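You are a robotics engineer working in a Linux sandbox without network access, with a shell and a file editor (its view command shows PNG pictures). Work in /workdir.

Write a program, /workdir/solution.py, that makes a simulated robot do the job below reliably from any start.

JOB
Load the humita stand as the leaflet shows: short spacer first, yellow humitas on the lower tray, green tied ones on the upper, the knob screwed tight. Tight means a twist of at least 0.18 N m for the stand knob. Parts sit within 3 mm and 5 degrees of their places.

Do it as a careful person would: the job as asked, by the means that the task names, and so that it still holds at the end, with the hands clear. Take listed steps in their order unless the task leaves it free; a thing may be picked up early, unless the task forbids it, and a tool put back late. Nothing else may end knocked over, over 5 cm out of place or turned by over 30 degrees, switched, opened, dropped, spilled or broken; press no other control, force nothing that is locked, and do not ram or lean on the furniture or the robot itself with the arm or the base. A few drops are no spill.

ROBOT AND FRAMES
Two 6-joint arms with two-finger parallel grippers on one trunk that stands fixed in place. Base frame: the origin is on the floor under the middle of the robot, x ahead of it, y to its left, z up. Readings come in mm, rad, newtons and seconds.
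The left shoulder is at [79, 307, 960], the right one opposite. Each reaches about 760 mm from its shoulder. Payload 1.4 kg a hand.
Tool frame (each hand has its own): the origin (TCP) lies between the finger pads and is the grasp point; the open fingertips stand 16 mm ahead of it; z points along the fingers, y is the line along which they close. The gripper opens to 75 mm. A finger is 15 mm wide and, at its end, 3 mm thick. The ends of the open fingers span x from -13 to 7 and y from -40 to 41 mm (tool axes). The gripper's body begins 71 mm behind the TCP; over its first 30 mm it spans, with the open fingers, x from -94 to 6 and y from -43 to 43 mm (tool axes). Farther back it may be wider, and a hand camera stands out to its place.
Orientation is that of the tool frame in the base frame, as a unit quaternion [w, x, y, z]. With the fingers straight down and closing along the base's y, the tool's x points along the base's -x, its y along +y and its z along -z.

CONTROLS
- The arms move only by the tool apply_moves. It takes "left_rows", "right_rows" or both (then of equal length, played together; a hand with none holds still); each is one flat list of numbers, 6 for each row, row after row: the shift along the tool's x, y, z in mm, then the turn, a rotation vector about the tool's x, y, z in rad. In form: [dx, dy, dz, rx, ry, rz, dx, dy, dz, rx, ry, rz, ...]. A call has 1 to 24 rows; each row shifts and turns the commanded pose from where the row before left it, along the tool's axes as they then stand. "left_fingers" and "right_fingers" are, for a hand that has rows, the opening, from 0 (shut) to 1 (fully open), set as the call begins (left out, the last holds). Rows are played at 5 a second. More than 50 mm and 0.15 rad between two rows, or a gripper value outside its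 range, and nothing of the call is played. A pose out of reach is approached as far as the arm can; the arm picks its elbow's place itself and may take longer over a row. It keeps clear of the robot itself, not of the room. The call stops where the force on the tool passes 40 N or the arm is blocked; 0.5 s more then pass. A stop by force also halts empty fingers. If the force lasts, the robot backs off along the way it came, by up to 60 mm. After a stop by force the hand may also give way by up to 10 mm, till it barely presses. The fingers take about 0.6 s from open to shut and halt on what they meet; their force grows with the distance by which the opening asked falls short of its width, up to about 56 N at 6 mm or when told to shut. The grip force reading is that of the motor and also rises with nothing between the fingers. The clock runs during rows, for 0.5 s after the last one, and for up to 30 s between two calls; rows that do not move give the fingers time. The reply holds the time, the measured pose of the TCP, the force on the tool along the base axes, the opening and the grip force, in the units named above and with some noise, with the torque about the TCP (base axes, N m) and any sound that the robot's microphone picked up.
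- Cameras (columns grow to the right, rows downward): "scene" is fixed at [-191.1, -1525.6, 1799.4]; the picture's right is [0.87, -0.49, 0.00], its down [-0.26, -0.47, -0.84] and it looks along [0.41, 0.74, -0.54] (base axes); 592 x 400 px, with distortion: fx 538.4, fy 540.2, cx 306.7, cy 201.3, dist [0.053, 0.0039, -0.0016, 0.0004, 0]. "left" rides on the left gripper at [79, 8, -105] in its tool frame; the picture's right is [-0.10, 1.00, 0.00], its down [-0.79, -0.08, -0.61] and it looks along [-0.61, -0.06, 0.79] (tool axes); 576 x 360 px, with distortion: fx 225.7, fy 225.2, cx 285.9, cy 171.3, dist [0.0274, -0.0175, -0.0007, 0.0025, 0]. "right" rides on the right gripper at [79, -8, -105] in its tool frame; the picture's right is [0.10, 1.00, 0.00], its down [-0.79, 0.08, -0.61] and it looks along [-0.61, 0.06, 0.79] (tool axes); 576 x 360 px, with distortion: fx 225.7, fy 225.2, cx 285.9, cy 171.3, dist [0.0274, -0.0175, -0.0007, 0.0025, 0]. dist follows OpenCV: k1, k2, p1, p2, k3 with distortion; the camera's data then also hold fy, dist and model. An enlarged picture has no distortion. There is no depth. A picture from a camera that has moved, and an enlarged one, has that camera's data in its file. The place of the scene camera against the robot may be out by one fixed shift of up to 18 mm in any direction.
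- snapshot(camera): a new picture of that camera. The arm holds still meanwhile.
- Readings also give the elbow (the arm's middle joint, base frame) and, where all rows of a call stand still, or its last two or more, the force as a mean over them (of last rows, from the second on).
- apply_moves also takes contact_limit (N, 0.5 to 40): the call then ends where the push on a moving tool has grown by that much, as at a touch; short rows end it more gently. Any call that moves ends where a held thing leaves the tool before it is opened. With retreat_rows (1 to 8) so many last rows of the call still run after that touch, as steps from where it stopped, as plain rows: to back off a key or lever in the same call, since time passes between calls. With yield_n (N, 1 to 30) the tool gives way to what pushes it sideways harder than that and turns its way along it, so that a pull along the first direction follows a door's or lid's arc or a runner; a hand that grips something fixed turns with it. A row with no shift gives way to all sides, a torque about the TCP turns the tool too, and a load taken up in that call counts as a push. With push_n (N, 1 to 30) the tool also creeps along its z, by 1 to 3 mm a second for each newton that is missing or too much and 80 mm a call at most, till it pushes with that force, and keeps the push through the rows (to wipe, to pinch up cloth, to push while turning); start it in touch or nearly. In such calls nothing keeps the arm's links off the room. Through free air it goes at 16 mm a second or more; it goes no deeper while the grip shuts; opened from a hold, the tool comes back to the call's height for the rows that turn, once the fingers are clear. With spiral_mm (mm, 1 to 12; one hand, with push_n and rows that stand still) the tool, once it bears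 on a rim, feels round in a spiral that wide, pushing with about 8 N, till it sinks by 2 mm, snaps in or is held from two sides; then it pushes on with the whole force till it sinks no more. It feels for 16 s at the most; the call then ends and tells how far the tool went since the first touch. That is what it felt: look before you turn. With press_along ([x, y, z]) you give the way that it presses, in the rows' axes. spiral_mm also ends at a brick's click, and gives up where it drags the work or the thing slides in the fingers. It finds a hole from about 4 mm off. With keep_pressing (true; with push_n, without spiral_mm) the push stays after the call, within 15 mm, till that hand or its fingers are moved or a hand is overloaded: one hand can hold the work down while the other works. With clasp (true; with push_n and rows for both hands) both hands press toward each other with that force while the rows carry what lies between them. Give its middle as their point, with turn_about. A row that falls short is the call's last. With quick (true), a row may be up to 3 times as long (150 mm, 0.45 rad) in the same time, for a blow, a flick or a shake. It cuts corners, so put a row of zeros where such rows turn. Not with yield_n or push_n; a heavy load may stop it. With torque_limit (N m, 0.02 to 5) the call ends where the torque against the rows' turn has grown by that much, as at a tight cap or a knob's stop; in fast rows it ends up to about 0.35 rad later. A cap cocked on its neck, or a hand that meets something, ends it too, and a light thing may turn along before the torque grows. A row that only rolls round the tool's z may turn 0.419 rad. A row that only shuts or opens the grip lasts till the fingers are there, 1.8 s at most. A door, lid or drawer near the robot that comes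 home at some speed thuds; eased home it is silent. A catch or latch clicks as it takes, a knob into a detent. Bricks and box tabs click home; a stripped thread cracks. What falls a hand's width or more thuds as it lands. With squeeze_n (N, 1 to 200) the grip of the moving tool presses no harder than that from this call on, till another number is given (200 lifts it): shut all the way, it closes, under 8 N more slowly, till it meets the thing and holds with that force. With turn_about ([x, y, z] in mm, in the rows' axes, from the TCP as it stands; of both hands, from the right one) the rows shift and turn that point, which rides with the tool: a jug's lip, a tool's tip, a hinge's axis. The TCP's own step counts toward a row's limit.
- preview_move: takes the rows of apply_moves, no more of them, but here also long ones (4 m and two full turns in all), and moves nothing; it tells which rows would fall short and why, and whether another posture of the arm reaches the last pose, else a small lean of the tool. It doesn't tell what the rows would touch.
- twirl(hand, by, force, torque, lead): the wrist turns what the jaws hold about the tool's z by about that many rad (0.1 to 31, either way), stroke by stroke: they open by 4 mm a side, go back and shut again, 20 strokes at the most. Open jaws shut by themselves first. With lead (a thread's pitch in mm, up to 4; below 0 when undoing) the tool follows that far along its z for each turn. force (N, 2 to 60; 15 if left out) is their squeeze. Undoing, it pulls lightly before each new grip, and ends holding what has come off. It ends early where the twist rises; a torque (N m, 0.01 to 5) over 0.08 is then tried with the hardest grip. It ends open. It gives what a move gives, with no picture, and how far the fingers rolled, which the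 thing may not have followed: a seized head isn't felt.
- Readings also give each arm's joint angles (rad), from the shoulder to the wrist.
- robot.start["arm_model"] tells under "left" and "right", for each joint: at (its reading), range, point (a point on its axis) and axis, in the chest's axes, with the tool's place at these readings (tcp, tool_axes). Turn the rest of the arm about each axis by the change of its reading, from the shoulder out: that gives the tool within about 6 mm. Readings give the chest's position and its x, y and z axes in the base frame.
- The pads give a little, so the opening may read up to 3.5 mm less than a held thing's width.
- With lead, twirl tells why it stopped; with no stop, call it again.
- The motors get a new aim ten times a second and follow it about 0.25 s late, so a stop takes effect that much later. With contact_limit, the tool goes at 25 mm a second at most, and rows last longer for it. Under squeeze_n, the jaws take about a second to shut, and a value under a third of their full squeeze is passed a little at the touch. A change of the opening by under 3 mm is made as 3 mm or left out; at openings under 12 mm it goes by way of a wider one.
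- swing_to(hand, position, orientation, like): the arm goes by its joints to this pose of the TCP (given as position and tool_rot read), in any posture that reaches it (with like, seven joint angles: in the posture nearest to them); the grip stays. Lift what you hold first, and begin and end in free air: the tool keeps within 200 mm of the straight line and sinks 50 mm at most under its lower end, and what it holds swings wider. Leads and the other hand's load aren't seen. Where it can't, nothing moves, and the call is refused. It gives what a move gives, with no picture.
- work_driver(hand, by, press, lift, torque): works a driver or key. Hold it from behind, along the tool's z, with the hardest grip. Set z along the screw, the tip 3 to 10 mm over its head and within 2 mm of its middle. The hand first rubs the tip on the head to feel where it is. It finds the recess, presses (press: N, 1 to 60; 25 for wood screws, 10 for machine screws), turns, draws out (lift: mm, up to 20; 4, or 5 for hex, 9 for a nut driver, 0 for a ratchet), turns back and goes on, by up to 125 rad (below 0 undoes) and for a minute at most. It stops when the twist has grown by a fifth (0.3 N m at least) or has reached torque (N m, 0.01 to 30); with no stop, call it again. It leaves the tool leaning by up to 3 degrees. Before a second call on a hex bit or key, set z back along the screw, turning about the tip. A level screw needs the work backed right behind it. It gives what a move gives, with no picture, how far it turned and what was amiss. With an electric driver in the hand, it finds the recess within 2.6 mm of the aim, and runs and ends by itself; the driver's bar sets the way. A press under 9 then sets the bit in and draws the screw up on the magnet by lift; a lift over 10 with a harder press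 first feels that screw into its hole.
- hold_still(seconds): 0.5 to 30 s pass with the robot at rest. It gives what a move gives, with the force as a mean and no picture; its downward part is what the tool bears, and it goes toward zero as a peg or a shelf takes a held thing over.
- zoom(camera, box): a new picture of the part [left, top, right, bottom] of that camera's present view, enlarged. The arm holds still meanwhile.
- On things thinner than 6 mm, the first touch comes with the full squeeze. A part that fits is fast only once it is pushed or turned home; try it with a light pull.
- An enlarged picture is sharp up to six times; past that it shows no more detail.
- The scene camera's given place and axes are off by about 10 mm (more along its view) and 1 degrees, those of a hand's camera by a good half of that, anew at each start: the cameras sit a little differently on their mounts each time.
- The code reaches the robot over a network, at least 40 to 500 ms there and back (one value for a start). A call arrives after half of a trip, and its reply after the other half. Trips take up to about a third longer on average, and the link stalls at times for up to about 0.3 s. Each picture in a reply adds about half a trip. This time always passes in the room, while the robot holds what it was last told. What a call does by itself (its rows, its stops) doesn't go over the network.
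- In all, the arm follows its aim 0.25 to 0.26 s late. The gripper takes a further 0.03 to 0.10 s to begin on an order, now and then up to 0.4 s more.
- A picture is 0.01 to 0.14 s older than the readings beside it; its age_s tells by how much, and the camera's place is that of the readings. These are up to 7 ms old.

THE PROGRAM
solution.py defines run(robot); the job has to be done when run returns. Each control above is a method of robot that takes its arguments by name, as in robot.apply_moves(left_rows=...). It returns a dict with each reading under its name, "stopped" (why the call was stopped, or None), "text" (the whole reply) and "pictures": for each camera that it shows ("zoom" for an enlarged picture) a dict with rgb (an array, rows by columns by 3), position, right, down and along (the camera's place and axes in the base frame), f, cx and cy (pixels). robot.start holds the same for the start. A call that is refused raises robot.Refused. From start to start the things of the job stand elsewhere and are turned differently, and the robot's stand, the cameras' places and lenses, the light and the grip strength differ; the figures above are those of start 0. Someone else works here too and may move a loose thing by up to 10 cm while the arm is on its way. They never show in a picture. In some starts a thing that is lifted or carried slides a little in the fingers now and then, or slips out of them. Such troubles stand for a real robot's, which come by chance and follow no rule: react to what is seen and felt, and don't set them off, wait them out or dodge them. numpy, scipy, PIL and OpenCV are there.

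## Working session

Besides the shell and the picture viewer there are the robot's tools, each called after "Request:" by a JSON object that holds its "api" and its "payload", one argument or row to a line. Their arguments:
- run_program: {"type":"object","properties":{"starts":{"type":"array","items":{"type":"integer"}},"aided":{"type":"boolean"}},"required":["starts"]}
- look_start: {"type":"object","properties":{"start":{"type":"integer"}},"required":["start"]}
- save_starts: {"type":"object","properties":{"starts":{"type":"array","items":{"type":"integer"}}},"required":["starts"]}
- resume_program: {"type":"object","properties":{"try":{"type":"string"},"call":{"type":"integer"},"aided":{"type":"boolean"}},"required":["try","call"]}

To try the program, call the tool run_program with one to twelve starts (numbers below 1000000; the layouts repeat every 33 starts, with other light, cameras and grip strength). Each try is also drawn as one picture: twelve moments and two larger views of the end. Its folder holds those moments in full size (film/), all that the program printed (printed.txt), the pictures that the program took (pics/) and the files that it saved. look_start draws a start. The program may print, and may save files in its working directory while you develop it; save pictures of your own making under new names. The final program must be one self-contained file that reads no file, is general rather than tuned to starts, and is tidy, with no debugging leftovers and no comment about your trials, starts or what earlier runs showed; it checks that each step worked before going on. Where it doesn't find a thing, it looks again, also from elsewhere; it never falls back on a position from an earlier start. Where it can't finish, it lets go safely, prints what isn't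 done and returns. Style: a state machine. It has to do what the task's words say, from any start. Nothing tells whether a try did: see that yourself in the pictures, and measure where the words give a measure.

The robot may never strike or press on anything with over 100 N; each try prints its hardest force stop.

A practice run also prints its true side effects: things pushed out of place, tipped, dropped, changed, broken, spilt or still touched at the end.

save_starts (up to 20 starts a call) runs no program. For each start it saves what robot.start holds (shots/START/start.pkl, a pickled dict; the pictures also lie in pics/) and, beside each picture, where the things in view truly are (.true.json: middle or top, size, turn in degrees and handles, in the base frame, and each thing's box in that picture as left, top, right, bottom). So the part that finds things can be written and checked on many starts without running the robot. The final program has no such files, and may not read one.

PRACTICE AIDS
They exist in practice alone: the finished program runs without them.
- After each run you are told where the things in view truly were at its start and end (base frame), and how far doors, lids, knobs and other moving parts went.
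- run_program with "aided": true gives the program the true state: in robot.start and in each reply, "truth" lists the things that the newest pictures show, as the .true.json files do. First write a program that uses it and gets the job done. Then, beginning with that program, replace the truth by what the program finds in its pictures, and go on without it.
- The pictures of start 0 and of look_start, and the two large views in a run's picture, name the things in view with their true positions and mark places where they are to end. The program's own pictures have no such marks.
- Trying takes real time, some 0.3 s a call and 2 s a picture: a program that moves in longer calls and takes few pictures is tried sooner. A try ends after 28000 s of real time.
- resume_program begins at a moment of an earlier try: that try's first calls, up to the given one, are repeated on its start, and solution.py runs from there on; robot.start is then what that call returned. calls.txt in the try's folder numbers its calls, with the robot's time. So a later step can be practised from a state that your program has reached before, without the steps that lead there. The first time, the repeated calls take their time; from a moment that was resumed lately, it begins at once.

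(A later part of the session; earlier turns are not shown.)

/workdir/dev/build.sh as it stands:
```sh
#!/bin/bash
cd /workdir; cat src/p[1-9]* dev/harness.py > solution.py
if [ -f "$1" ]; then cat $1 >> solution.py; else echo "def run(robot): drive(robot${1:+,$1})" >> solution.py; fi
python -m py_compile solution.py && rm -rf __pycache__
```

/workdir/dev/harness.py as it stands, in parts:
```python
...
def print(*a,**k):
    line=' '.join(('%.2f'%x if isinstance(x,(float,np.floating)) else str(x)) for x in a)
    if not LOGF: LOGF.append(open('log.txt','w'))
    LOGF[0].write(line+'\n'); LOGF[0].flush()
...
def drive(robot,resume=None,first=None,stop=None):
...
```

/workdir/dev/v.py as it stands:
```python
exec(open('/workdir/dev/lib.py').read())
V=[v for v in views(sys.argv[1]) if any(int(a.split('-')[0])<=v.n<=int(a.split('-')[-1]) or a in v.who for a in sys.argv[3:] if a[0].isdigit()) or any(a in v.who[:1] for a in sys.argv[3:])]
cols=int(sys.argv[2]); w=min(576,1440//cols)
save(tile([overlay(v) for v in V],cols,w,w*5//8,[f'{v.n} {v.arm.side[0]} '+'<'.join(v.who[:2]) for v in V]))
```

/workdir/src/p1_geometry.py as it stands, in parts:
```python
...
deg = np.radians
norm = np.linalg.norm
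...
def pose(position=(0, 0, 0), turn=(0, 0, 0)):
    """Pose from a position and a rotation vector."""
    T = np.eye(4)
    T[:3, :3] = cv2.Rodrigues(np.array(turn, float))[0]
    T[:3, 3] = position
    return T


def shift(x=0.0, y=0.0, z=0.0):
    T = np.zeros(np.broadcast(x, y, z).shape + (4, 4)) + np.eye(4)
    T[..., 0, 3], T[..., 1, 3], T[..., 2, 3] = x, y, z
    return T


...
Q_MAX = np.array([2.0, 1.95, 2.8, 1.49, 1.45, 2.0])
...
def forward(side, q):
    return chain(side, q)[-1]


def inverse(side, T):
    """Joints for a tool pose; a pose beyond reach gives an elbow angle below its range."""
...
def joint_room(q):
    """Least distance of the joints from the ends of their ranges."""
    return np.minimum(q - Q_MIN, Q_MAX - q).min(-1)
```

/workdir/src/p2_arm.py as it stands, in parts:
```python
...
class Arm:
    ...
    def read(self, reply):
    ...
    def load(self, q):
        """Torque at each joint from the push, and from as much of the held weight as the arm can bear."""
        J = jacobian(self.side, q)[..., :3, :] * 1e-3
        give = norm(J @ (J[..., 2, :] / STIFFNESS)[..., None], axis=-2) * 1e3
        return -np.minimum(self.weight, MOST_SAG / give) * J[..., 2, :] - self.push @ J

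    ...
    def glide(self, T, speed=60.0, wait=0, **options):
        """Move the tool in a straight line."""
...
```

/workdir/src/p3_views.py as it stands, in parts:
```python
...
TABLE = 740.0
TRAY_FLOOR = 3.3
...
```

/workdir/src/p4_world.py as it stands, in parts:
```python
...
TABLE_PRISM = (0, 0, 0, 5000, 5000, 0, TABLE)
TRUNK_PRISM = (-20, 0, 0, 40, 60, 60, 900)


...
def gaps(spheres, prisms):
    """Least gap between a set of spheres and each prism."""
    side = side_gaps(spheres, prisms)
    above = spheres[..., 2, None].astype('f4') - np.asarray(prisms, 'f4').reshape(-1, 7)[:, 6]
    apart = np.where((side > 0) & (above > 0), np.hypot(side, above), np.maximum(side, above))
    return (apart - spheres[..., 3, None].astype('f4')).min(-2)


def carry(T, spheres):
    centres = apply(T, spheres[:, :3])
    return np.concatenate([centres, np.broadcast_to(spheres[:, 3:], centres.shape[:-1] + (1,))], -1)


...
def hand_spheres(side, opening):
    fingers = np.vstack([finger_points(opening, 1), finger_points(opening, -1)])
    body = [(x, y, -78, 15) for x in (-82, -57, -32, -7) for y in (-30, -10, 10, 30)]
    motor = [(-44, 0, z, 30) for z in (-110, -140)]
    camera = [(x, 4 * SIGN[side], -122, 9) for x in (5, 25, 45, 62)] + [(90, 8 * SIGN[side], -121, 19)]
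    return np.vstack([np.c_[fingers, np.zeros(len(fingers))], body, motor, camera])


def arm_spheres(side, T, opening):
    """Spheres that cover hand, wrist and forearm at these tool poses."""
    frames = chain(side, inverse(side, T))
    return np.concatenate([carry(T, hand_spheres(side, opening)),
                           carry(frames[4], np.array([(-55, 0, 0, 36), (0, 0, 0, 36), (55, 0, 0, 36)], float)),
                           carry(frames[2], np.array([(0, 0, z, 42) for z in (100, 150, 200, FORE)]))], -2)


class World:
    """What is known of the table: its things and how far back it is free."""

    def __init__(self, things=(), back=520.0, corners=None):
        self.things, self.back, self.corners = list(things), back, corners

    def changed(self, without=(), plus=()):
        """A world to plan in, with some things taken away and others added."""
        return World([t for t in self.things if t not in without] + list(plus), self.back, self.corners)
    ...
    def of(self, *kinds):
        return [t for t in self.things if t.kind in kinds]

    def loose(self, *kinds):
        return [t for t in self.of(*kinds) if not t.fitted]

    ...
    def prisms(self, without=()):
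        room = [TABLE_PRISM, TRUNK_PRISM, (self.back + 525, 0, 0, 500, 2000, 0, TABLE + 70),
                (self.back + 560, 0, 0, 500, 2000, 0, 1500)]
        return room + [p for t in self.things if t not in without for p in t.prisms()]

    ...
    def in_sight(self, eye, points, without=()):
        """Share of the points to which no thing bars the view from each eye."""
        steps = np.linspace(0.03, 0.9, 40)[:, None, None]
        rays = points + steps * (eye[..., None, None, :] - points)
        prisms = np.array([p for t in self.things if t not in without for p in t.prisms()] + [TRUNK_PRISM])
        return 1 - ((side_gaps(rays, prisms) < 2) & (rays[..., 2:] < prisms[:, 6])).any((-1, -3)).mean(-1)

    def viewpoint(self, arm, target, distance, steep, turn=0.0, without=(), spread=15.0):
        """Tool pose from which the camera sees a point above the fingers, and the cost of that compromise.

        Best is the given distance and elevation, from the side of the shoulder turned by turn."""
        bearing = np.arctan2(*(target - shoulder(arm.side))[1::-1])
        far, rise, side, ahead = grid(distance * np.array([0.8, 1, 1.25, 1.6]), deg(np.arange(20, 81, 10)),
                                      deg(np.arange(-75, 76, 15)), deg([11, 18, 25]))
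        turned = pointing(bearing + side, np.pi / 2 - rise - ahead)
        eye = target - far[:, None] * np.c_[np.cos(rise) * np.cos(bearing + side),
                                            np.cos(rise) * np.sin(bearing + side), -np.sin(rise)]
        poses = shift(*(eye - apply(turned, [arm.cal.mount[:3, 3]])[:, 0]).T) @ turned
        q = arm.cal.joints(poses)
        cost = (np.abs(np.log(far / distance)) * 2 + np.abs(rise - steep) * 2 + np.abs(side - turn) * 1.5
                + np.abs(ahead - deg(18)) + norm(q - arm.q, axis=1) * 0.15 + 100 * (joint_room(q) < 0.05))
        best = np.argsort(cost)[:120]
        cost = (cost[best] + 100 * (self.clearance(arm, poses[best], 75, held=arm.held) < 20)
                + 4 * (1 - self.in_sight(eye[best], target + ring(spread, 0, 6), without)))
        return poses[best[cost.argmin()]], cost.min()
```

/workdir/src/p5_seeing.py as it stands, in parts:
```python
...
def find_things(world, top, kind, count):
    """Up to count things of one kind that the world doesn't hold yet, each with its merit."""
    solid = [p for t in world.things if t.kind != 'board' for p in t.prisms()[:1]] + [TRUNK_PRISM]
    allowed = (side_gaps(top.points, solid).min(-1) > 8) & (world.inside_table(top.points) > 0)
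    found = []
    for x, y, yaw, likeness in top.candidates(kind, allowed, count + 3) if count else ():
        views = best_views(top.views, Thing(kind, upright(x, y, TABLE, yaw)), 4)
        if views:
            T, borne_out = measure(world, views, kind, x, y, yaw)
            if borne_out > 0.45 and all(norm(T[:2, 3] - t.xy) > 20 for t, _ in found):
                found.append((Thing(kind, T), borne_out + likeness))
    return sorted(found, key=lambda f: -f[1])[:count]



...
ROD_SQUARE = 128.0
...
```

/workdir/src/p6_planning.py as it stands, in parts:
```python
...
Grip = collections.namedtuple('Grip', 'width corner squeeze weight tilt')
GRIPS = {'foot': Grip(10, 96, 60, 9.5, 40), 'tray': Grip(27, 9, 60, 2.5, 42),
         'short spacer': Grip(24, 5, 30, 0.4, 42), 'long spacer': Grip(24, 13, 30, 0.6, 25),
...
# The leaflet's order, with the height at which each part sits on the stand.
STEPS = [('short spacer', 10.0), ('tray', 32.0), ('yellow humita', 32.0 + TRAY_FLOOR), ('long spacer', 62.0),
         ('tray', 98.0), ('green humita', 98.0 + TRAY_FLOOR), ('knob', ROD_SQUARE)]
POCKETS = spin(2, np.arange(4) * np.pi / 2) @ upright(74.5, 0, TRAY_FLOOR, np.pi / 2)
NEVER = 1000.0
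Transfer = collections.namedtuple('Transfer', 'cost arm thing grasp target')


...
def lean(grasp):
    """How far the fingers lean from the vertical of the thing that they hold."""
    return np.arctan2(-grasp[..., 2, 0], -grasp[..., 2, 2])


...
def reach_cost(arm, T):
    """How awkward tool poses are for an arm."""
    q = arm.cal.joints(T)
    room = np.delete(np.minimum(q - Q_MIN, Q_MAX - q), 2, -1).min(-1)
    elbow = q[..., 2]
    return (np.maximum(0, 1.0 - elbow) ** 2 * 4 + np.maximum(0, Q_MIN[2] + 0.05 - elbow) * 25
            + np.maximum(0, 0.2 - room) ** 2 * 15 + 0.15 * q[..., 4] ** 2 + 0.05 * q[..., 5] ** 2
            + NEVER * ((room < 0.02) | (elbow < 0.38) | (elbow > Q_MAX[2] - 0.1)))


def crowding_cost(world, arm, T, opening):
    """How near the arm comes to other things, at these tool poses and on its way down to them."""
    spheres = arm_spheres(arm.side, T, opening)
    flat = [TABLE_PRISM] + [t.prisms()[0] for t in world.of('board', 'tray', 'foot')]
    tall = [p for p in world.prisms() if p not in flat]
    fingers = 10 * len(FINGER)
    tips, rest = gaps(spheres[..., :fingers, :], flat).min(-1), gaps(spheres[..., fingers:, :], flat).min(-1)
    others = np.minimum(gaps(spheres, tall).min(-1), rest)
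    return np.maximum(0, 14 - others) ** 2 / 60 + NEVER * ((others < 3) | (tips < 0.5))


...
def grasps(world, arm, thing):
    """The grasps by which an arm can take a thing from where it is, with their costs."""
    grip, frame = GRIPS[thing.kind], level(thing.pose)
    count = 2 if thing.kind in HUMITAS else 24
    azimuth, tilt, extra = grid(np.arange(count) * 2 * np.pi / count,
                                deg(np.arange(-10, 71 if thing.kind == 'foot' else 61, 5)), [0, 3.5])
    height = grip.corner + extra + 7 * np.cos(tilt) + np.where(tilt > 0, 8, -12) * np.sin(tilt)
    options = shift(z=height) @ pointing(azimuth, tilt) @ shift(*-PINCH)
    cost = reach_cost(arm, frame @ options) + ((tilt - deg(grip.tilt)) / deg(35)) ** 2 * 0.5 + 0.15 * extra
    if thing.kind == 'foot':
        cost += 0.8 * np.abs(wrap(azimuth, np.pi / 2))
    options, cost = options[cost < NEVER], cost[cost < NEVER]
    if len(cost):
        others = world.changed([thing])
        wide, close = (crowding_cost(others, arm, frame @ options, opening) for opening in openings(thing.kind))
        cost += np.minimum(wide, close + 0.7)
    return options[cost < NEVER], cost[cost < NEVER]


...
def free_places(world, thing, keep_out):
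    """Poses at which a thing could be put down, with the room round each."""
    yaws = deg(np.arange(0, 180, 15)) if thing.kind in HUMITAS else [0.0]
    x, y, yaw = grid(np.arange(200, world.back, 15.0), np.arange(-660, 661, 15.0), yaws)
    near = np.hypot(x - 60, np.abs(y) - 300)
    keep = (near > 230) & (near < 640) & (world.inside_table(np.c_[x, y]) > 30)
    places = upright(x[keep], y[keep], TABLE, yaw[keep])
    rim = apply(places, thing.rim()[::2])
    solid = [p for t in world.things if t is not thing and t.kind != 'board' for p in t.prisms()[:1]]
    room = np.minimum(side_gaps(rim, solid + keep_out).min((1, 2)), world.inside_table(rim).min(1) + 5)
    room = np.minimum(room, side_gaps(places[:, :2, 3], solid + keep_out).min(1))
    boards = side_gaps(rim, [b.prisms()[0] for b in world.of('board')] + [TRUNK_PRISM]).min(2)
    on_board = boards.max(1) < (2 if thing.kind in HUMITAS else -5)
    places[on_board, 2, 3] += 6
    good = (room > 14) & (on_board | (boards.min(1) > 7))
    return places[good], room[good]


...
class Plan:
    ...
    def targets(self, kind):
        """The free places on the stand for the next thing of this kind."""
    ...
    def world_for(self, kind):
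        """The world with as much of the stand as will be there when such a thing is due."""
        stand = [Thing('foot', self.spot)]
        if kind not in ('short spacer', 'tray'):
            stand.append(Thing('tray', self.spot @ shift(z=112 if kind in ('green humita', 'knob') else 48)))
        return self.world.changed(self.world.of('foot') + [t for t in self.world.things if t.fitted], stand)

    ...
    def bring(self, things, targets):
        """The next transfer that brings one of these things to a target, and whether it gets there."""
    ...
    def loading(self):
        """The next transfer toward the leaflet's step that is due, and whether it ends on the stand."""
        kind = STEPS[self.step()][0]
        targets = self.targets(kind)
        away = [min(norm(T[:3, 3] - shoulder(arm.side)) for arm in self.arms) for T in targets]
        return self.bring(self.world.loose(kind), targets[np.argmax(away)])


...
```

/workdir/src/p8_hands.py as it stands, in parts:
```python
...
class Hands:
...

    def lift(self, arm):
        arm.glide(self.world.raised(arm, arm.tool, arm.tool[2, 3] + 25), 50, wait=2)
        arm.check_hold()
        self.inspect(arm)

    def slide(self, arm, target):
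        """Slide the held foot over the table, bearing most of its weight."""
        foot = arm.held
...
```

Request:
{"api": "resume_program", "payload": {
  "try": "016_start22",
  "call": 107,
  "aided": true
}}

```text
start 22: the program ran to its end; ended at 295 s after 503 calls; force stops 0; side effects: none; picture: runs/020_start22/film.png
truly, at the start (base frame, mm): steamer stand foot middle [548.0, -72.0, 813.0], turned 150.0 degrees; short spacer middle [254.0, -23.0, 751.0], turned 80.0 degrees; steamer tray middle [527.0, 245.0, 755.0], turned -94.0 degrees; cheese humita middle [295.0, 71.0, 758.0], turned -159.0 degrees; cheese humita middle [312.0, 156.0, 758.0], turned -4.0 degrees; cheese humita middle [266.0, 251.0, 758.0], turned -79.0 degrees; cheese humita middle [353.0, 452.0, 752.0], turned 68.0 degrees; long spacer middle [416.0, 0.0, 758.0], turned 42.0 degrees; steamer tray middle [536.0, -333.0, 755.0], turned -89.0 degrees; sweet humita middle [346.0, -123.0, 758.0], turned -64.0 degrees; sweet humita middle [349.0, -256.0, 758.0], turned -160.0 degrees; sweet humita middle [304.0, -515.0, 752.0], turned 12.0 degrees; sweet humita middle [286.0, -374.0, 758.0], turned 73.0 degrees; stand knob middle [431.0, 75.0, 756.0], turned -166.0 degrees; cheese humita board middle [312.0, 195.0, 743.0], turned -90.0 degrees; sweet humita board middle [333.0, -270.0, 743.0], turned -91.0 degrees
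truly, at the end (base frame, mm): steamer stand foot middle [548.0, -72.0, 813.0], turned 150.0 degrees; short spacer middle [254.0, -23.0, 751.0], turned 80.0 degrees; steamer tray middle [527.0, 245.0, 755.0], turned -94.0 degrees; cheese humita middle [295.0, 71.0, 758.0], turned -159.0 degrees; cheese humita middle [312.0, 156.0, 758.0], turned -4.0 degrees; cheese humita middle [266.0, 251.0, 758.0], turned -79.0 degrees; cheese humita middle [353.0, 452.0, 752.0], turned 68.0 degrees; long spacer middle [416.0, 0.0, 758.0], turned 42.0 degrees; steamer tray middle [536.0, -333.0, 755.0], turned -89.0 degrees; sweet humita middle [346.0, -123.0, 758.0], turned -64.0 degrees; sweet humita middle [349.0, -256.0, 758.0], turned -160.0 degrees; sweet humita middle [304.0, -515.0, 752.0], turned 12.0 degrees; sweet humita middle [286.0, -374.0, 758.0], turned 73.0 degrees; stand knob middle [431.0, 75.0, 756.0], turned -166.0 degrees; sweet humita board middle [333.0, -270.0, 743.0], turned -91.0 degrees; cheese humita board middle [312.0, 195.0, 743.0], turned -90.0 degrees
```

```bash
cd /workdir; cat > dev/pr.py <<'EOF'
exec(open('/workdir/dev/lib.py').read())
import re
D=pickle.load(open('runs/020_start22/probe.pkl','rb'))
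free,hit=[],[]
for P,txt,k in D:
    m=re.search(r'fall short: row ([\d, ]+)',txt)
    if not m: free+=list(P[1:]); continue
    first=int(m.group(1).split(',')[0])
    body=re.search(r'row %d: the arm would meet the robot'%first,txt)
    if first<=1: continue
    free+=list(P[1:first])
    if body: hit.append(P[first])
free,hit=np.array(free),np.array(hit); print(len(free),len(hit))
Sf,Sh=arm_spheres('right',free,75),arm_spheres('right',hit,75)
def g(S,p): return gaps(S,p).min(-1)
from scipy.optimize import minimize
def prisms(x): return [(0,0,0,x[0],x[1],0,x[2]),(60,-300,0,0,0,x[3],x[4]),(60,300,0,0,0,x[3],x[4]),(0,0,0,x[5],x[6],0,1300)]
def f(x):
    p=prisms(x); a,b=g(Sf[::3],p),g(Sh,p)
    return np.minimum(np.maximum(0,-a),20).sum()/3+np.minimum(np.maximum(0,b),30).sum()
x=np.array([150,455,860,100,1000,80,80.])
for it in range(4):
    for i in range(len(x)):
        c=x[i]+np.array([-40,-20,-10,-5,0,5,10,20,40]); x[i]=c[np.argmin([f(np.r_[x[:i],v,x[i+1:]]) for v in c])]
    print(x,f(x))
p=prisms(x); b=g(Sh,p); a=g(Sf,p)
print(np.percentile(b,[0,10,50,80,90,95,100]),np.percentile(a,[0,1,2,5,10]))
for k in np.argsort(-b)[:25]:
    T=hit[k]; print(T[:3,3],'az %.0f tilt %.0f'%(np.degrees(np.arctan2(-T[0,1],T[1,1])),np.degrees(lean(T))),'gap %.0f'%b[k],inverse('right',T))
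EOF
python dev/pr.py
```

```text
10596 269
[150. 435. 855.  60. 990.  40.  40.] 397.92062
[150. 435. 855.  55. 990.   0.   0.] 353.98822
[150. 435. 855.  55. 990. -40. -40.] 353.98822
[150. 435. 855.  55. 990. -80. -80.] 353.98822
[-36.27 -17.31  -8.9   -0.68   2.41   3.99  17.6 ] [-34.9   -7.11  -1.22   7.08  18.58]
[ 170.   -421.54  800.  ] az -22 tilt -10 gap 18 [-0.7   0.21  2.44  0.65  0.05 -0.31]
[ 180.   -335.04  890.  ] az -26 tilt -11 gap 18 [-0.35 -0.13  2.37  1.1  -0.02  0.1 ]
[ 170.   -444.17  830.  ] az -33 tilt 17 gap 11 [-0.93 -0.29  2.69  0.46 -0.11 -0.35]
[ 250.   -181.47  755.  ] az -62 tilt 32 gap 9 [0.78 0.37 2.46 0.49 0.54 1.92]
[ 240.   -283.83  780.  ] az -65 tilt 26 gap 8 [ 0.27 -0.02  2.76  0.33  0.45  1.39]
[300.    47.26 800.  ] az -36 tilt 41 gap 7 [1.14 0.84 1.43 1.05 0.7  1.83]
[ 260.   -177.38  780.  ] az -53 tilt 23 gap 7 [0.65 0.2  2.49 0.45 0.4  1.58]
[ 300.   -211.98  800.  ] az -37 tilt 58 gap 7 [0.83 0.23 2.63 0.14 1.01 1.4 ]
[170.   -13.27 860.  ] az 12 tilt 40 gap 5 [1.43 0.08 2.3  0.47 0.65 1.12]
[170.   142.66 860.  ] az 12 tilt 36 gap 5 [1.46 0.63 1.5  0.78 0.6  1.18]
[ 170.   -121.68  860.  ] az -12 tilt 8 gap 5 [ 0.93 -0.12  2.41  0.79  0.13  1.14]
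[ 240.   -416.97  930.  ] az -48 tilt 38 gap 5 [-0.46 -0.67  2.55  0.64  0.23  0.31]
[300.    10.02 765.  ] az -23 tilt 26 gap 4 [1.   0.67 1.83 0.56 0.45 1.37]
[310.   -80.52 780.  ] az 13 tilt 34 gap 4 [ 0.81  0.31  2.44 -0.12  0.32  0.51]
[ 240.   -176.22  755.  ] az -59 tilt 15 gap 4 [0.61 0.26 2.57 0.34 0.26 1.65]
[300.    85.98 780.  ] az -32 tilt 37 gap 4 [1.16 0.96 1.26 1.03 0.64 1.75]
[ 250.   -420.86  755.  ] az -53 tilt 15 gap 4 [-0.57  0.23  2.63  0.04  0.09  0.35]
[230.   47.3 780. ] az 59 tilt 21 gap 3 [1.12 0.53 2.01 0.24 0.03 0.08]
[180.   -55.63 800.  ] az -5 tilt 15 gap 3 [1.12 0.23 2.33 0.49 0.25 1.2 ]
[ 250.   -260.85  765.  ] az -55 tilt 18 gap 3 [0.25 0.1  2.72 0.21 0.3  1.19]
[300.   94.6 780. ] az -28 tilt 32 gap 3 [1.14 0.94 1.28 0.96 0.56 1.64]
[300.   -50.28 780.  ] az -20 tilt 25 gap 3 [0.89 0.47 2.1  0.42 0.41 1.2 ]
[ 170.   -222.33  800.  ] az -13 tilt -5 gap 3 [ 0.37 -0.01  2.66  0.56 -0.05  0.59]
[290.    -8.93 765.  ] az -5 tilt 15 gap 3 [0.9  0.61 1.93 0.46 0.22 0.97]
[ 240.   -292.59  780.  ] az -65 tilt 38 gap 3 [0.42 0.03 2.77 0.33 0.66 1.56]
```

```bash
cd /workdir; for d in runs/014* runs/016* runs/018* runs/020*; do echo $d $(ls -l --time-style=+%T $d/pics | awk 'NR>1{print $6}' | sort | sed -n '1p;$p' | xargs) $(ls -l --time-style=+%T $d/film.png $d/solution.py $d/ck* 2>/dev/null| awk '{print $6}' | xargs) $(tail -1 $d/calls.txt | cut -c1-60); done; nproc
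```

```text
runs/014_start13 00:00:00 00:00:00 00:00:00 14:15:43 133 181.9 s apply_moves
runs/014_start24 00:00:00 00:00:00 00:00:00 14:15:43 133 214.0 s apply_moves
runs/014_start46 00:00:00 00:00:00 00:00:00 14:15:43 132 229.2 s apply_moves
runs/016_start12 00:00:00 00:00:00 15:06:51 15:10:06 15:11:09 15:13:12 00:00:00 15:06:49 162 266.2 s apply_moves
runs/016_start22 00:00:00 00:00:00 15:06:51 15:10:30 15:11:56 00:00:00 15:06:49 121 229.4 s apply_moves
runs/018_start22 00:00:00 00:00:00 17:40:52 17:42:09 17:43:14 17:44:40 00:00:00 17:37:04 206 383.7 s apply_moves
runs/020_start22 00:00:00 00:00:00 00:00:00 18:38:46 610 294.9 s preview_move
2
```

```bash
cd /workdir; python - <<'EOF'
import re
def sub(f,a,b,n=1):
    s=open(f).read(); assert a in s,(f,a); open(f,'w').write(s.replace(a,b) if n==0 else s.replace(a,b,n))
f='src/p4_world.py'
sub(f,"TRUNK_PRISM = (-20, 0, 0, 40, 60, 60, 900)\n","BODY_PRISMS = [(0, 0, 0, 150, 435, 0, 855), (60, 300, 0, 0, 0, 55, 990), (60, -300, 0, 0, 0, 55, 990)]\n")
sub(f,"room = [TABLE_PRISM, TRUNK_PRISM, (self.back + 525, 0, 0, 500, 2000, 0, TABLE + 70),\n                (self.back + 560, 0, 0, 500, 2000, 0, 1500)]",
 "room = [TABLE_PRISM, *BODY_PRISMS, (self.back + 525, 0, 0, 500, 2000, 0, TABLE + 70),\n                (self.back + 560, 0, 0, 500, 2000, 0, 1500)]")
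sub(f,"for p in t.prisms()] + [TRUNK_PRISM])","for p in t.prisms()] + BODY_PRISMS)")
sub(f,"class World:",'''def body_gap(side, q):
    """Gap between the hand and the robot's own body, as the robot reckons it from its readings."""
    return gaps(carry(forward(side, q), hand_spheres(side, 75)[-17:]), BODY_PRISMS).min(-1)


class World:''')
sub(f,"100 * (joint_room(q) < 0.05))","100 * (joint_room(q) < 0.05)\n                + 100 * (body_gap(arm.side, q) < 15))")
f='src/p5_seeing.py'
sub(f,"for p in t.prisms()[:1]] + [TRUNK_PRISM]","for p in t.prisms()[:1]] + BODY_PRISMS")
f='src/p6_planning.py'
sub(f,"for b in world.of('board')] + [TRUNK_PRISM])","for b in world.of('board')] + BODY_PRISMS)")
sub(f,"""STEPS = [('short spacer', 10.0), ('tray', 32.0), ('yellow humita', 32.0 + TRAY_FLOOR), ('long spacer', 62.0),
         ('tray', 98.0), ('green humita', 98.0 + TRAY_FLOOR), ('knob', ROD_SQUARE)]""","""STEPS = [('short spacer', 14.0), ('tray', 36.0), ('yellow humita', 36.0 + TRAY_FLOOR), ('long spacer', 66.0),
         ('tray', 102.0), ('green humita', 102.0 + TRAY_FLOOR), ('knob', 132.0)]""")
sub(f,"shift(z=112 if kind in ('green humita', 'knob') else 48)","shift(z=116 if kind in ('green humita', 'knob') else 52)")
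sub(f,"'tray': Grip(27, 9, 60, 2.5, 42)","'tray': Grip(27, 9, 60, 3.1, 42)")
sub(f,"    elbow = q[..., 2]\n","    elbow, body = q[..., 2], body_gap(arm.side, q)\n")
sub(f,"            + NEVER * ((room < 0.02) | (elbow < 0.38) | (elbow > Q_MAX[2] - 0.1)))","            + np.maximum(0, 25 - body) ** 2 / 200\n            + NEVER * ((room < 0.02) | (elbow < 0.38) | (elbow > Q_MAX[2] - 0.1) | (body < 8)))")
sub(f,"tall = [p for p in world.prisms() if p not in flat]","tall = [p for p in world.prisms() if p not in flat + BODY_PRISMS]")
sub(f,"deg(np.arange(-10, 71 if","deg(np.arange(-20, 71 if")
EOF
cat > dev/x.py <<'EOF'
def first(job):
    for t in job.world.things:
        if t.fitted and t.kind!='foot': t.pose[2,3]+=4
    return job.load
def run(robot): drive(robot,'018_start22/ck_0191.pkl',first)
EOF
dev/build.sh dev/x.py; python dev/plan.py 1 22 12
```

```text
22 [ 514. -128.] r 485 cost 44 n 14 1.8s foL45:0.0 shR40:0.0 trL45:0.0 yeR35:0.4 yeL35:0.3 yeR10:0.0 yeR15:0.3 loR25:0.0 trR40:0.0 grR30:0.4 grL40:0.4 grR10:0.1 grR5:0.1 knR25:0.0
12 [482. -32.] r 500 cost 45 n 14 1.4s foR40:0.1 shR45:0.0 trL40:0.0 yeR35:0.6 yeL15:0.1 yeL35:0.5 yeL5:0.1 loR25:0.0 trR40:0.0 grR40:0.7 grR35:0.5 grR10:0.0 grR10:0.1 knR25:0.0
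```

Request:
{"api": "resume_program", "payload": {
  "try": "018_start22",
  "call": 191,
  "aided": true
}}

```text
start 22: the program ran to its end; ended at 629 s after 147 calls; force stops 0; side effects: steam tray is still touched; picture: runs/021_start22/film.png
truly, at the start (base frame, mm): steamer stand foot middle [548.0, -72.0, 813.0], turned 150.0 degrees; short spacer middle [254.0, -23.0, 751.0], turned 80.0 degrees; steamer tray middle [527.0, 245.0, 755.0], turned -94.0 degrees; cheese humita middle [295.0, 71.0, 758.0], turned -159.0 degrees; cheese humita middle [312.0, 156.0, 758.0], turned -4.0 degrees; cheese humita middle [266.0, 251.0, 758.0], turned -79.0 degrees; cheese humita middle [353.0, 452.0, 752.0], turned 68.0 degrees; long spacer middle [416.0, 0.0, 758.0], turned 42.0 degrees; steamer tray middle [536.0, -333.0, 755.0], turned -89.0 degrees; sweet humita middle [346.0, -123.0, 758.0], turned -64.0 degrees; sweet humita middle [349.0, -256.0, 758.0], turned -160.0 degrees; sweet humita middle [304.0, -515.0, 752.0], turned 12.0 degrees; sweet humita middle [286.0, -374.0, 758.0], turned 73.0 degrees; stand knob middle [431.0, 75.0, 756.0], turned -166.0 degrees; cheese humita board middle [312.0, 195.0, 743.0], turned -90.0 degrees; sweet humita board middle [333.0, -270.0, 743.0], turned -91.0 degrees
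truly, at the end (base frame, mm): steamer stand foot middle [502.0, -119.0, 813.0], turned 151.0 degrees; short spacer middle [503.0, -120.0, 765.0], turned 31.0 degrees; steamer tray middle [502.0, -119.0, 791.0], turned -119.0 degrees; cheese humita middle [467.0, -186.0, 791.0], turned 149.0 degrees; cheese humita middle [437.0, -86.0, 791.0], turned 61.0 degrees; cheese humita middle [566.0, -158.0, 791.0], turned -119.0 degrees; cheese humita middle [540.0, -55.0, 791.0], turned -31.0 degrees; long spacer middle [502.0, -120.0, 824.0], turned 10.0 degrees; steamer tray middle [514.0, -122.0, 903.0], turned -26.0 degrees; sweet humita middle [346.0, -123.0, 758.0], turned -64.0 degrees; sweet humita middle [349.0, -256.0, 758.0], turned -160.0 degrees; sweet humita middle [304.0, -515.0, 752.0], turned 12.0 degrees; sweet humita middle [286.0, -374.0, 758.0], turned 73.0 degrees; stand knob middle [431.0, 75.0, 756.0], turned -166.0 degrees; sweet humita board middle [333.0, -270.0, 743.0], turned -91.0 degrees; leaflet middle [823.0, -78.0, 873.0], turned -79.0 degrees
```

```bash
cd /workdir; cat $(ls -d runs/* | tail -1)/log.txt
```

```text
#### call 191 t=0 load
== yellow humita right tilt 35 cost 0.4 from [257.8 252.2 744.7] to [ 574.4 -148.3  779.3] yaw 69
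tray 106 (array([-0.8,  0.6,  0.5]), array([-0.1,  0. , -0.2]))
 hover [-4.2  0.2 -0.3]
 at grasp False [1.2 0.6 0.7] [-0.6  0.8 -0.5]
 width 43.00 6.70
 at put (True, False) [-0.2  0.7  1.2]
 released None []
#### call 222 t=409 load
== yellow humita left tilt 30 cost 0.2 from [345.4 454.1 739.6] to [531.5 -51.1 779.8] yaw -21
tray 165 (array([3. , 0.5, 0.3]), array([0.1, 0.1, 0.5]))
 hover [-1.6 -0.7  0.4]
 at grasp True [1.5 1.1 0.5] [ 0.1 -0.4  0.1]
 width 43.40 5.00
 at put (True, False) [-0.4  1.3  2.3]
 released None []
#### call 245 t=456 load
== yellow humita right tilt 10 cost 0.0 from [288.1  71.4 746. ] to [ 480.9 -190.8  780. ] yaw -21
tray 149 (array([-3.4, -0.5, -0.4]), array([-1.5,  0.5, -1.8]))
 hover [-0.7 -1.   0.2]
 at grasp True [ 0.1  0.9 -0.6] [-0.   0.1 -0. ]
 width 43.20 5.70
 at put (True, True) [-0.6  0.4  3. ]
 released None []
#### call 267 t=497 load
== yellow humita right tilt 20 cost 0.4 from [305.5 157.  745.5] to [435.2 -91.8 779.6] yaw 67
tray 121 (array([ 0.5,  1.1, -0.5]), array([ 0.1, -0.1, -0.2]))
 hover [-1.5  0.   0.1]
 at grasp True [ 1.  -0.1  0.4] [0.3 0.2 0.1]
 width 43.20 5.80
 at put (True, True) [-0.7  0.4  4.1]
 released None []
#### call 284 t=529 load
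== long spacer right tilt 25 cost 0.0 from [410.5   1.4 738.9] to [ 505.  -121.3  806. ] yaw -6
rod [-1.1  2.  -0.2] -0.63 74.11
 hover [-2.3  1.5 -0. ]
 at grasp True [-0.2  1.   0.2] [0.1 0.1 0. ]
 width 24.30 27.80
 over rod True [ 0.4 -0.1  0.8] [0.3 0.4 1.4]
  down 134 [ 0.  -0.5  0.8] [-0.1  0.  -0.1] [1.6 0.4 2.1]
  down 118 [-0.6 -0.9  1.6] [-0.1 -0.  -0.1] [1.3 0.1 2.1]
  down 95 [-0.6 -1.1  2. ] [-0.  -0.1 -0.1] [1.  0.1 0.7]
  down 70 [ 0.4 -0.9  1. ] [-0.  -0.  -0.1] [ 0.8 -0.4  0.7]
  down 68 [-0.6 -0.   1.3] [-0.  -0.1  0. ] [1.3 0.1 2.4]
 released None []
#### call 309 t=575 load
== tray right tilt 40 cost 0.0 from [ 532.5 -331.   740.3] to [ 503.9 -119.4  842. ] yaw 68
rod [-0.2 -0.1  0. ] 0.59 73.26
 hover [-0.6 -0.6  0. ]
 at grasp True [ 1.1 -0.3 -0.8] [0. 0. 0.]
 width 26.40 56.70
 in hand 131 [-0.3  0.4 -0.1] [ 0.  -0.2 -0.2]
 over rod False [-0.8 -0.1 -4.3] [-0.2  0.2 -1.3]
  down 134 [-1.6  1.8 13.5] [1.  0.2 0.3] [ 0.2 -0.8  8.8]
  down 134 [-1.5  1.8 13.5] [1.  0.1 0.3] [ 1.8 -0.7  3.4]
  down 134 [ 3.2  1.7 14. ] [ 1. -1.  0.] [ 2.1 -1.5  2.3]
  down 134 [ 4.4  1.5 14.4] [ 0.9 -1.3 -0.1] [-2.5 -1.7  0.7]
Traceback (most recent call last):
  File "solution.py", line 1910, in drive
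    state=job.advance(state) if hasattr(job,'advance') else state()
                                                            ~~~~~^^
  File "solution.py", line 1830, in load
    self.hands.thread(arm, target)
    ~~~~~~~~~~~~~~~~~^^^^^^^^^^^^^
  File "solution.py", line 1725, in thread
    self.lower(arm, seat, release_pose(thing.kind, shift(z=1.5) @ seat, thing.grasp)[2, 3])
    ~~~~~~~~~~^^^^^^^^^^^^^^^^^^^^^^^^^^^^^^^^^^^^^^^^^^^^^^^^^^^^^^^^^^^^^^^^^^^^^^^^^^^^^
  File "solution.py", line 1747, in lower
    raise Trouble('stuck')
<run_path>.Trouble: stuck

#### end call 338 t=629
```

```bash
cd /workdir; python dev/v.py 021 4 191-290
```

```text
(no output)
```

View /workdir/dev/s.png

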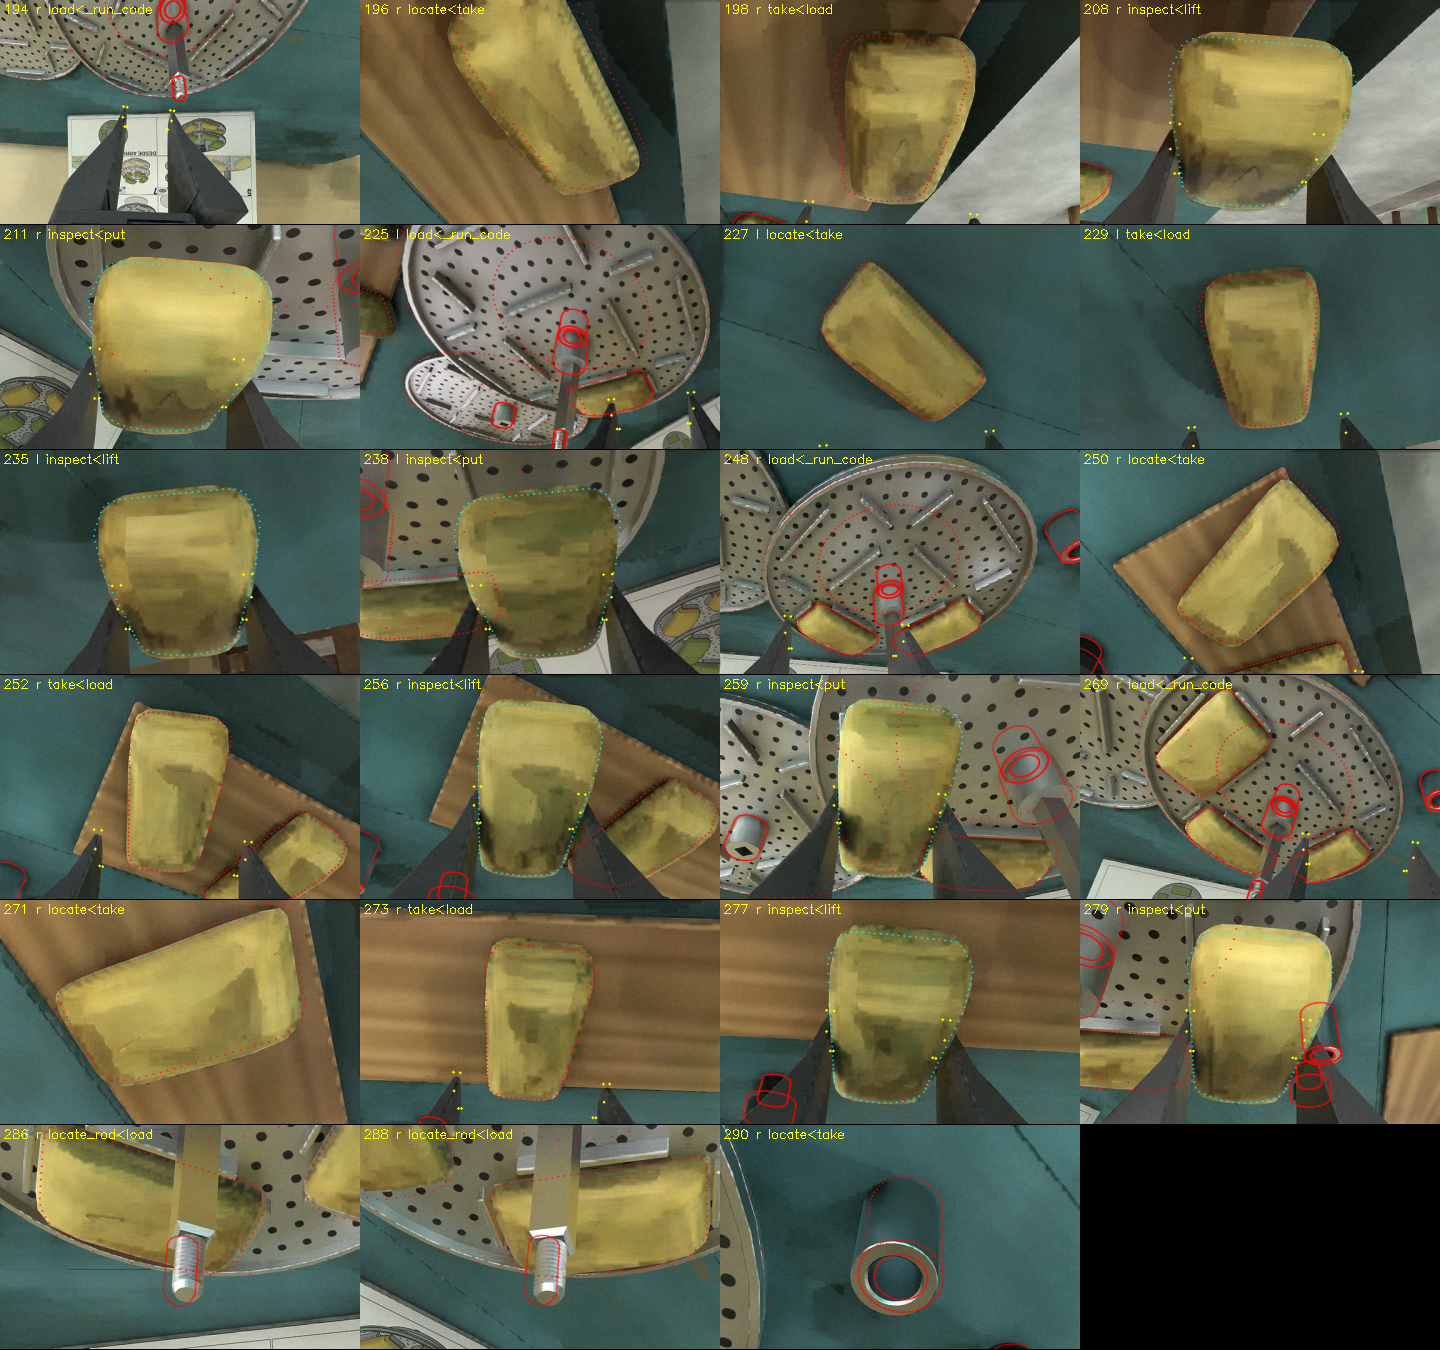

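```bash
cd /workdir; python dev/v.py 021 3 305-340; sed -n '/^31[0-9]/,$p' runs/021_start22/calls.txt | head -40
```

```text
310 577.8 s apply_moves
311 578.0 s zoom
312 582.1 s apply_moves
313 582.3 s zoom
314 586.7 s apply_moves
315 586.9 s zoom
316 590.0 s apply_moves
317 590.3 s zoom
318 592.6 s apply_moves
319 593.8 s apply_moves
320 594.9 s apply_moves
321 596.3 s apply_moves
322 598.6 s apply_moves
323 598.8 s zoom
324 602.4 s apply_moves
325 605.5 s apply_moves
326 605.8 s zoom
327 607.7 s apply_moves
328 608.9 s apply_moves
329 610.1 s apply_moves
330 611.3 s apply_moves
331 612.5 s apply_moves
332 613.6 s apply_moves
333 614.7 s apply_moves
334 615.0 s zoom
335 617.0 s apply_moves
336 620.5 s apply_moves
337 624.4 s apply_moves
338 628.7 s apply_moves
```

View /workdir/dev/s.png

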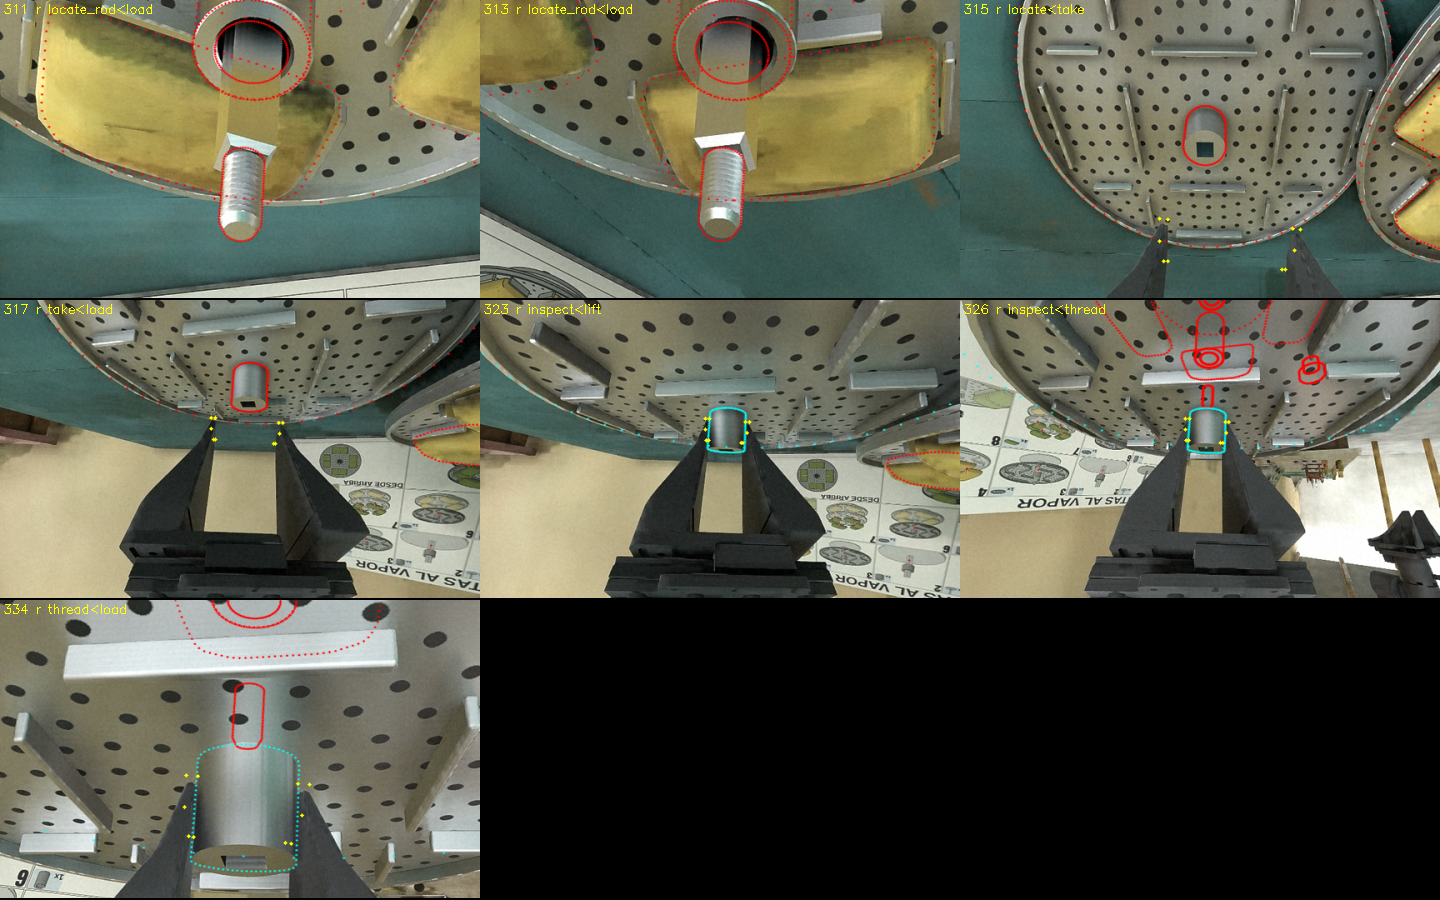

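View /workdir/runs/021_start22/film.png

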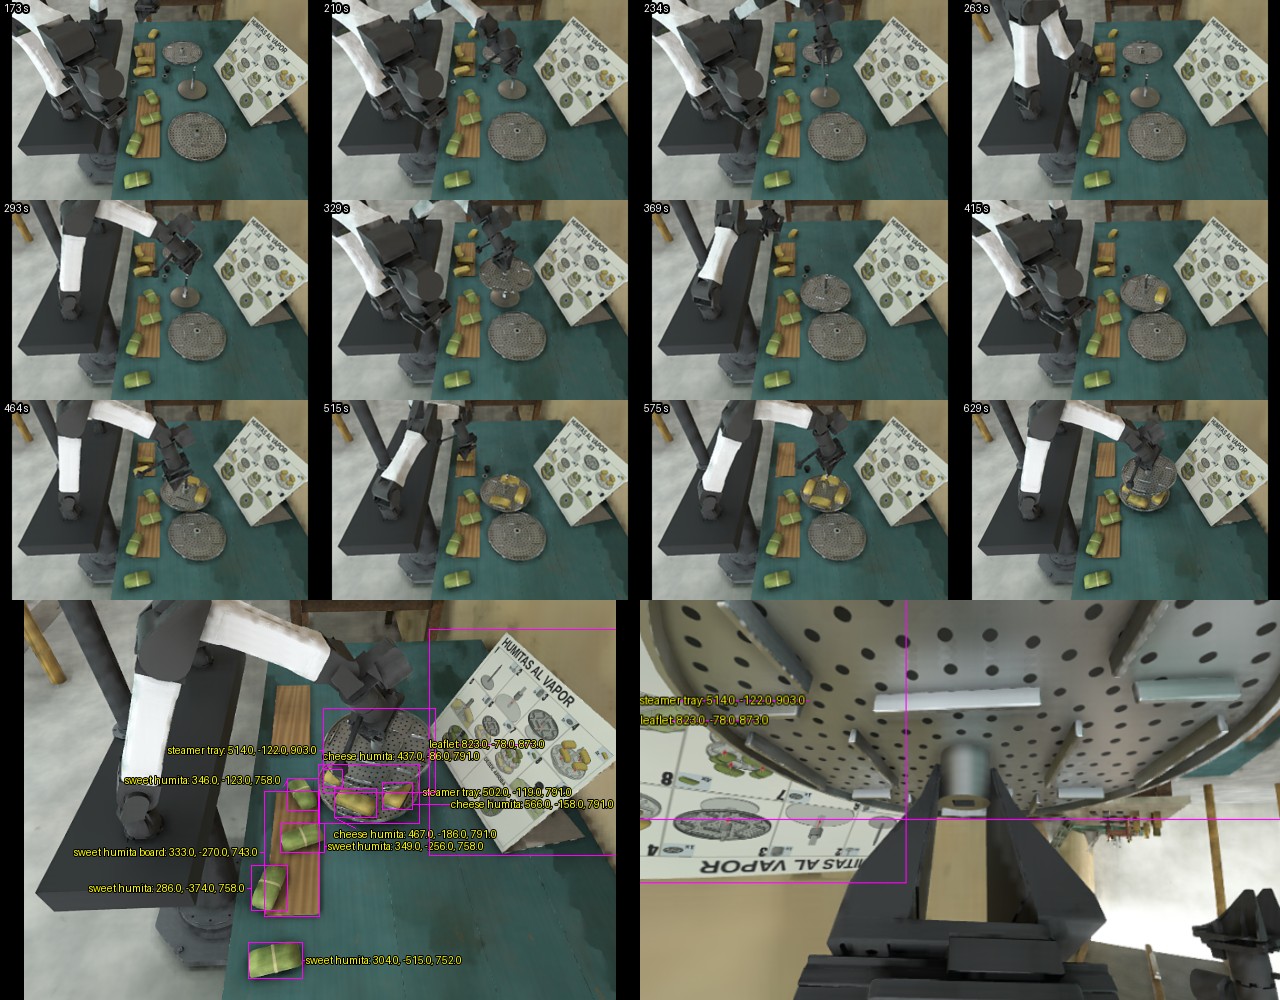

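```bash
cd /workdir; cat > dev/sub.py <<'EOF'
def sub(f,a,b,n=1):
    import glob
    f=glob.glob('/workdir/src/'+f+'*')[0]
    s=open(f).read(); assert a in s,(f,a); open(f,'w').write(s.replace(a,b) if n==0 else s.replace(a,b,n))
EOF
python - <<'EOF'
exec(open('/workdir/dev/sub.py').read())
sub('p6',"""        return self.bring(self.world.loose(kind), targets[np.argmax(away)])""",
"""        things = self.world.loose(kind)
        beneath = [t for t in things if kind == 'tray' and norm(t.xy - self.spot[:2, 3]) < TRAYS_APART]
        return self.bring(beneath or things, targets[np.argmax(away)])""")
sub('p6',"NEVER = 1000.0\n","NEVER = 1000.0\nTRAYS_APART = 252.0     # from here on, one tray can pass another\n")
sub('p8',"""    def lift(self, arm):
""","""    def lift(self, arm):
        for tray in self.world.of('tray'):
            away = np.r_[arm.held.xy - tray.xy, 0]
            if tray.fitted and arm.held.kind == 'tray' and norm(away) < TRAYS_APART - 5:
                arm.glide(shift(z=9) @ arm.tool, 30, wait=1)
                arm.glide(shift(*away * (TRAYS_APART / norm(away) - 1)) @ arm.tool, 50, wait=1)
""")
EOF
cat > dev/x.py <<'EOF'
def stop(job,state): return False
def run(robot): drive(robot,'021_start22/ck_0309.pkl')
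EOF
dev/build.sh dev/x.py
```

```text
(no output)
```

Request:
{"api": "resume_program", "payload": {
  "try": "021_start22",
  "call": 309,
  "aided": true
}}

```text
start 22: the program ran to its end; ended at 789 s after 122 calls; force stops 0; side effects: none; picture: runs/022_start22/film.png
truly, at the start (base frame, mm): steamer stand foot middle [548.0, -72.0, 813.0], turned 150.0 degrees; short spacer middle [254.0, -23.0, 751.0], turned 80.0 degrees; steamer tray middle [527.0, 245.0, 755.0], turned -94.0 degrees; cheese humita middle [295.0, 71.0, 758.0], turned -159.0 degrees; cheese humita middle [312.0, 156.0, 758.0], turned -4.0 degrees; cheese humita middle [266.0, 251.0, 758.0], turned -79.0 degrees; cheese humita middle [353.0, 452.0, 752.0], turned 68.0 degrees; long spacer middle [416.0, 0.0, 758.0], turned 42.0 degrees; steamer tray middle [536.0, -333.0, 755.0], turned -89.0 degrees; sweet humita middle [346.0, -123.0, 758.0], turned -64.0 degrees; sweet humita middle [349.0, -256.0, 758.0], turned -160.0 degrees; sweet humita middle [304.0, -515.0, 752.0], turned 12.0 degrees; sweet humita middle [286.0, -374.0, 758.0], turned 73.0 degrees; stand knob middle [431.0, 75.0, 756.0], turned -166.0 degrees; cheese humita board middle [312.0, 195.0, 743.0], turned -90.0 degrees; sweet humita board middle [333.0, -270.0, 743.0], turned -91.0 degrees
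truly, at the end (base frame, mm): steamer stand foot middle [510.0, -123.0, 813.0], turned 159.0 degrees; short spacer middle [510.0, -124.0, 765.0], turned 39.0 degrees; steamer tray middle [510.0, -124.0, 791.0], turned -113.0 degrees; cheese humita middle [480.0, -192.0, 791.0], turned 156.0 degrees; cheese humita middle [441.0, -95.0, 791.0], turned 67.0 degrees; cheese humita middle [578.0, -152.0, 792.0], turned -113.0 degrees; cheese humita middle [539.0, -54.0, 791.0], turned -21.0 degrees; long spacer middle [510.0, -123.0, 824.0], turned 35.0 degrees; steamer tray middle [511.0, -123.0, 857.0], turned -23.0 degrees; sweet humita middle [439.0, -93.0, 857.0], turned -113.0 degrees; sweet humita middle [580.0, -152.0, 858.0], turned -114.0 degrees; sweet humita middle [539.0, -55.0, 857.0], turned -23.0 degrees; sweet humita middle [480.0, -191.0, 857.0], turned 157.0 degrees; stand knob middle [431.0, 75.0, 756.0], turned -166.0 degrees; sweet humita board middle [333.0, -270.0, 743.0], turned -91.0 degrees; cheese humita board middle [312.0, 195.0, 743.0], turned -90.0 degrees
```

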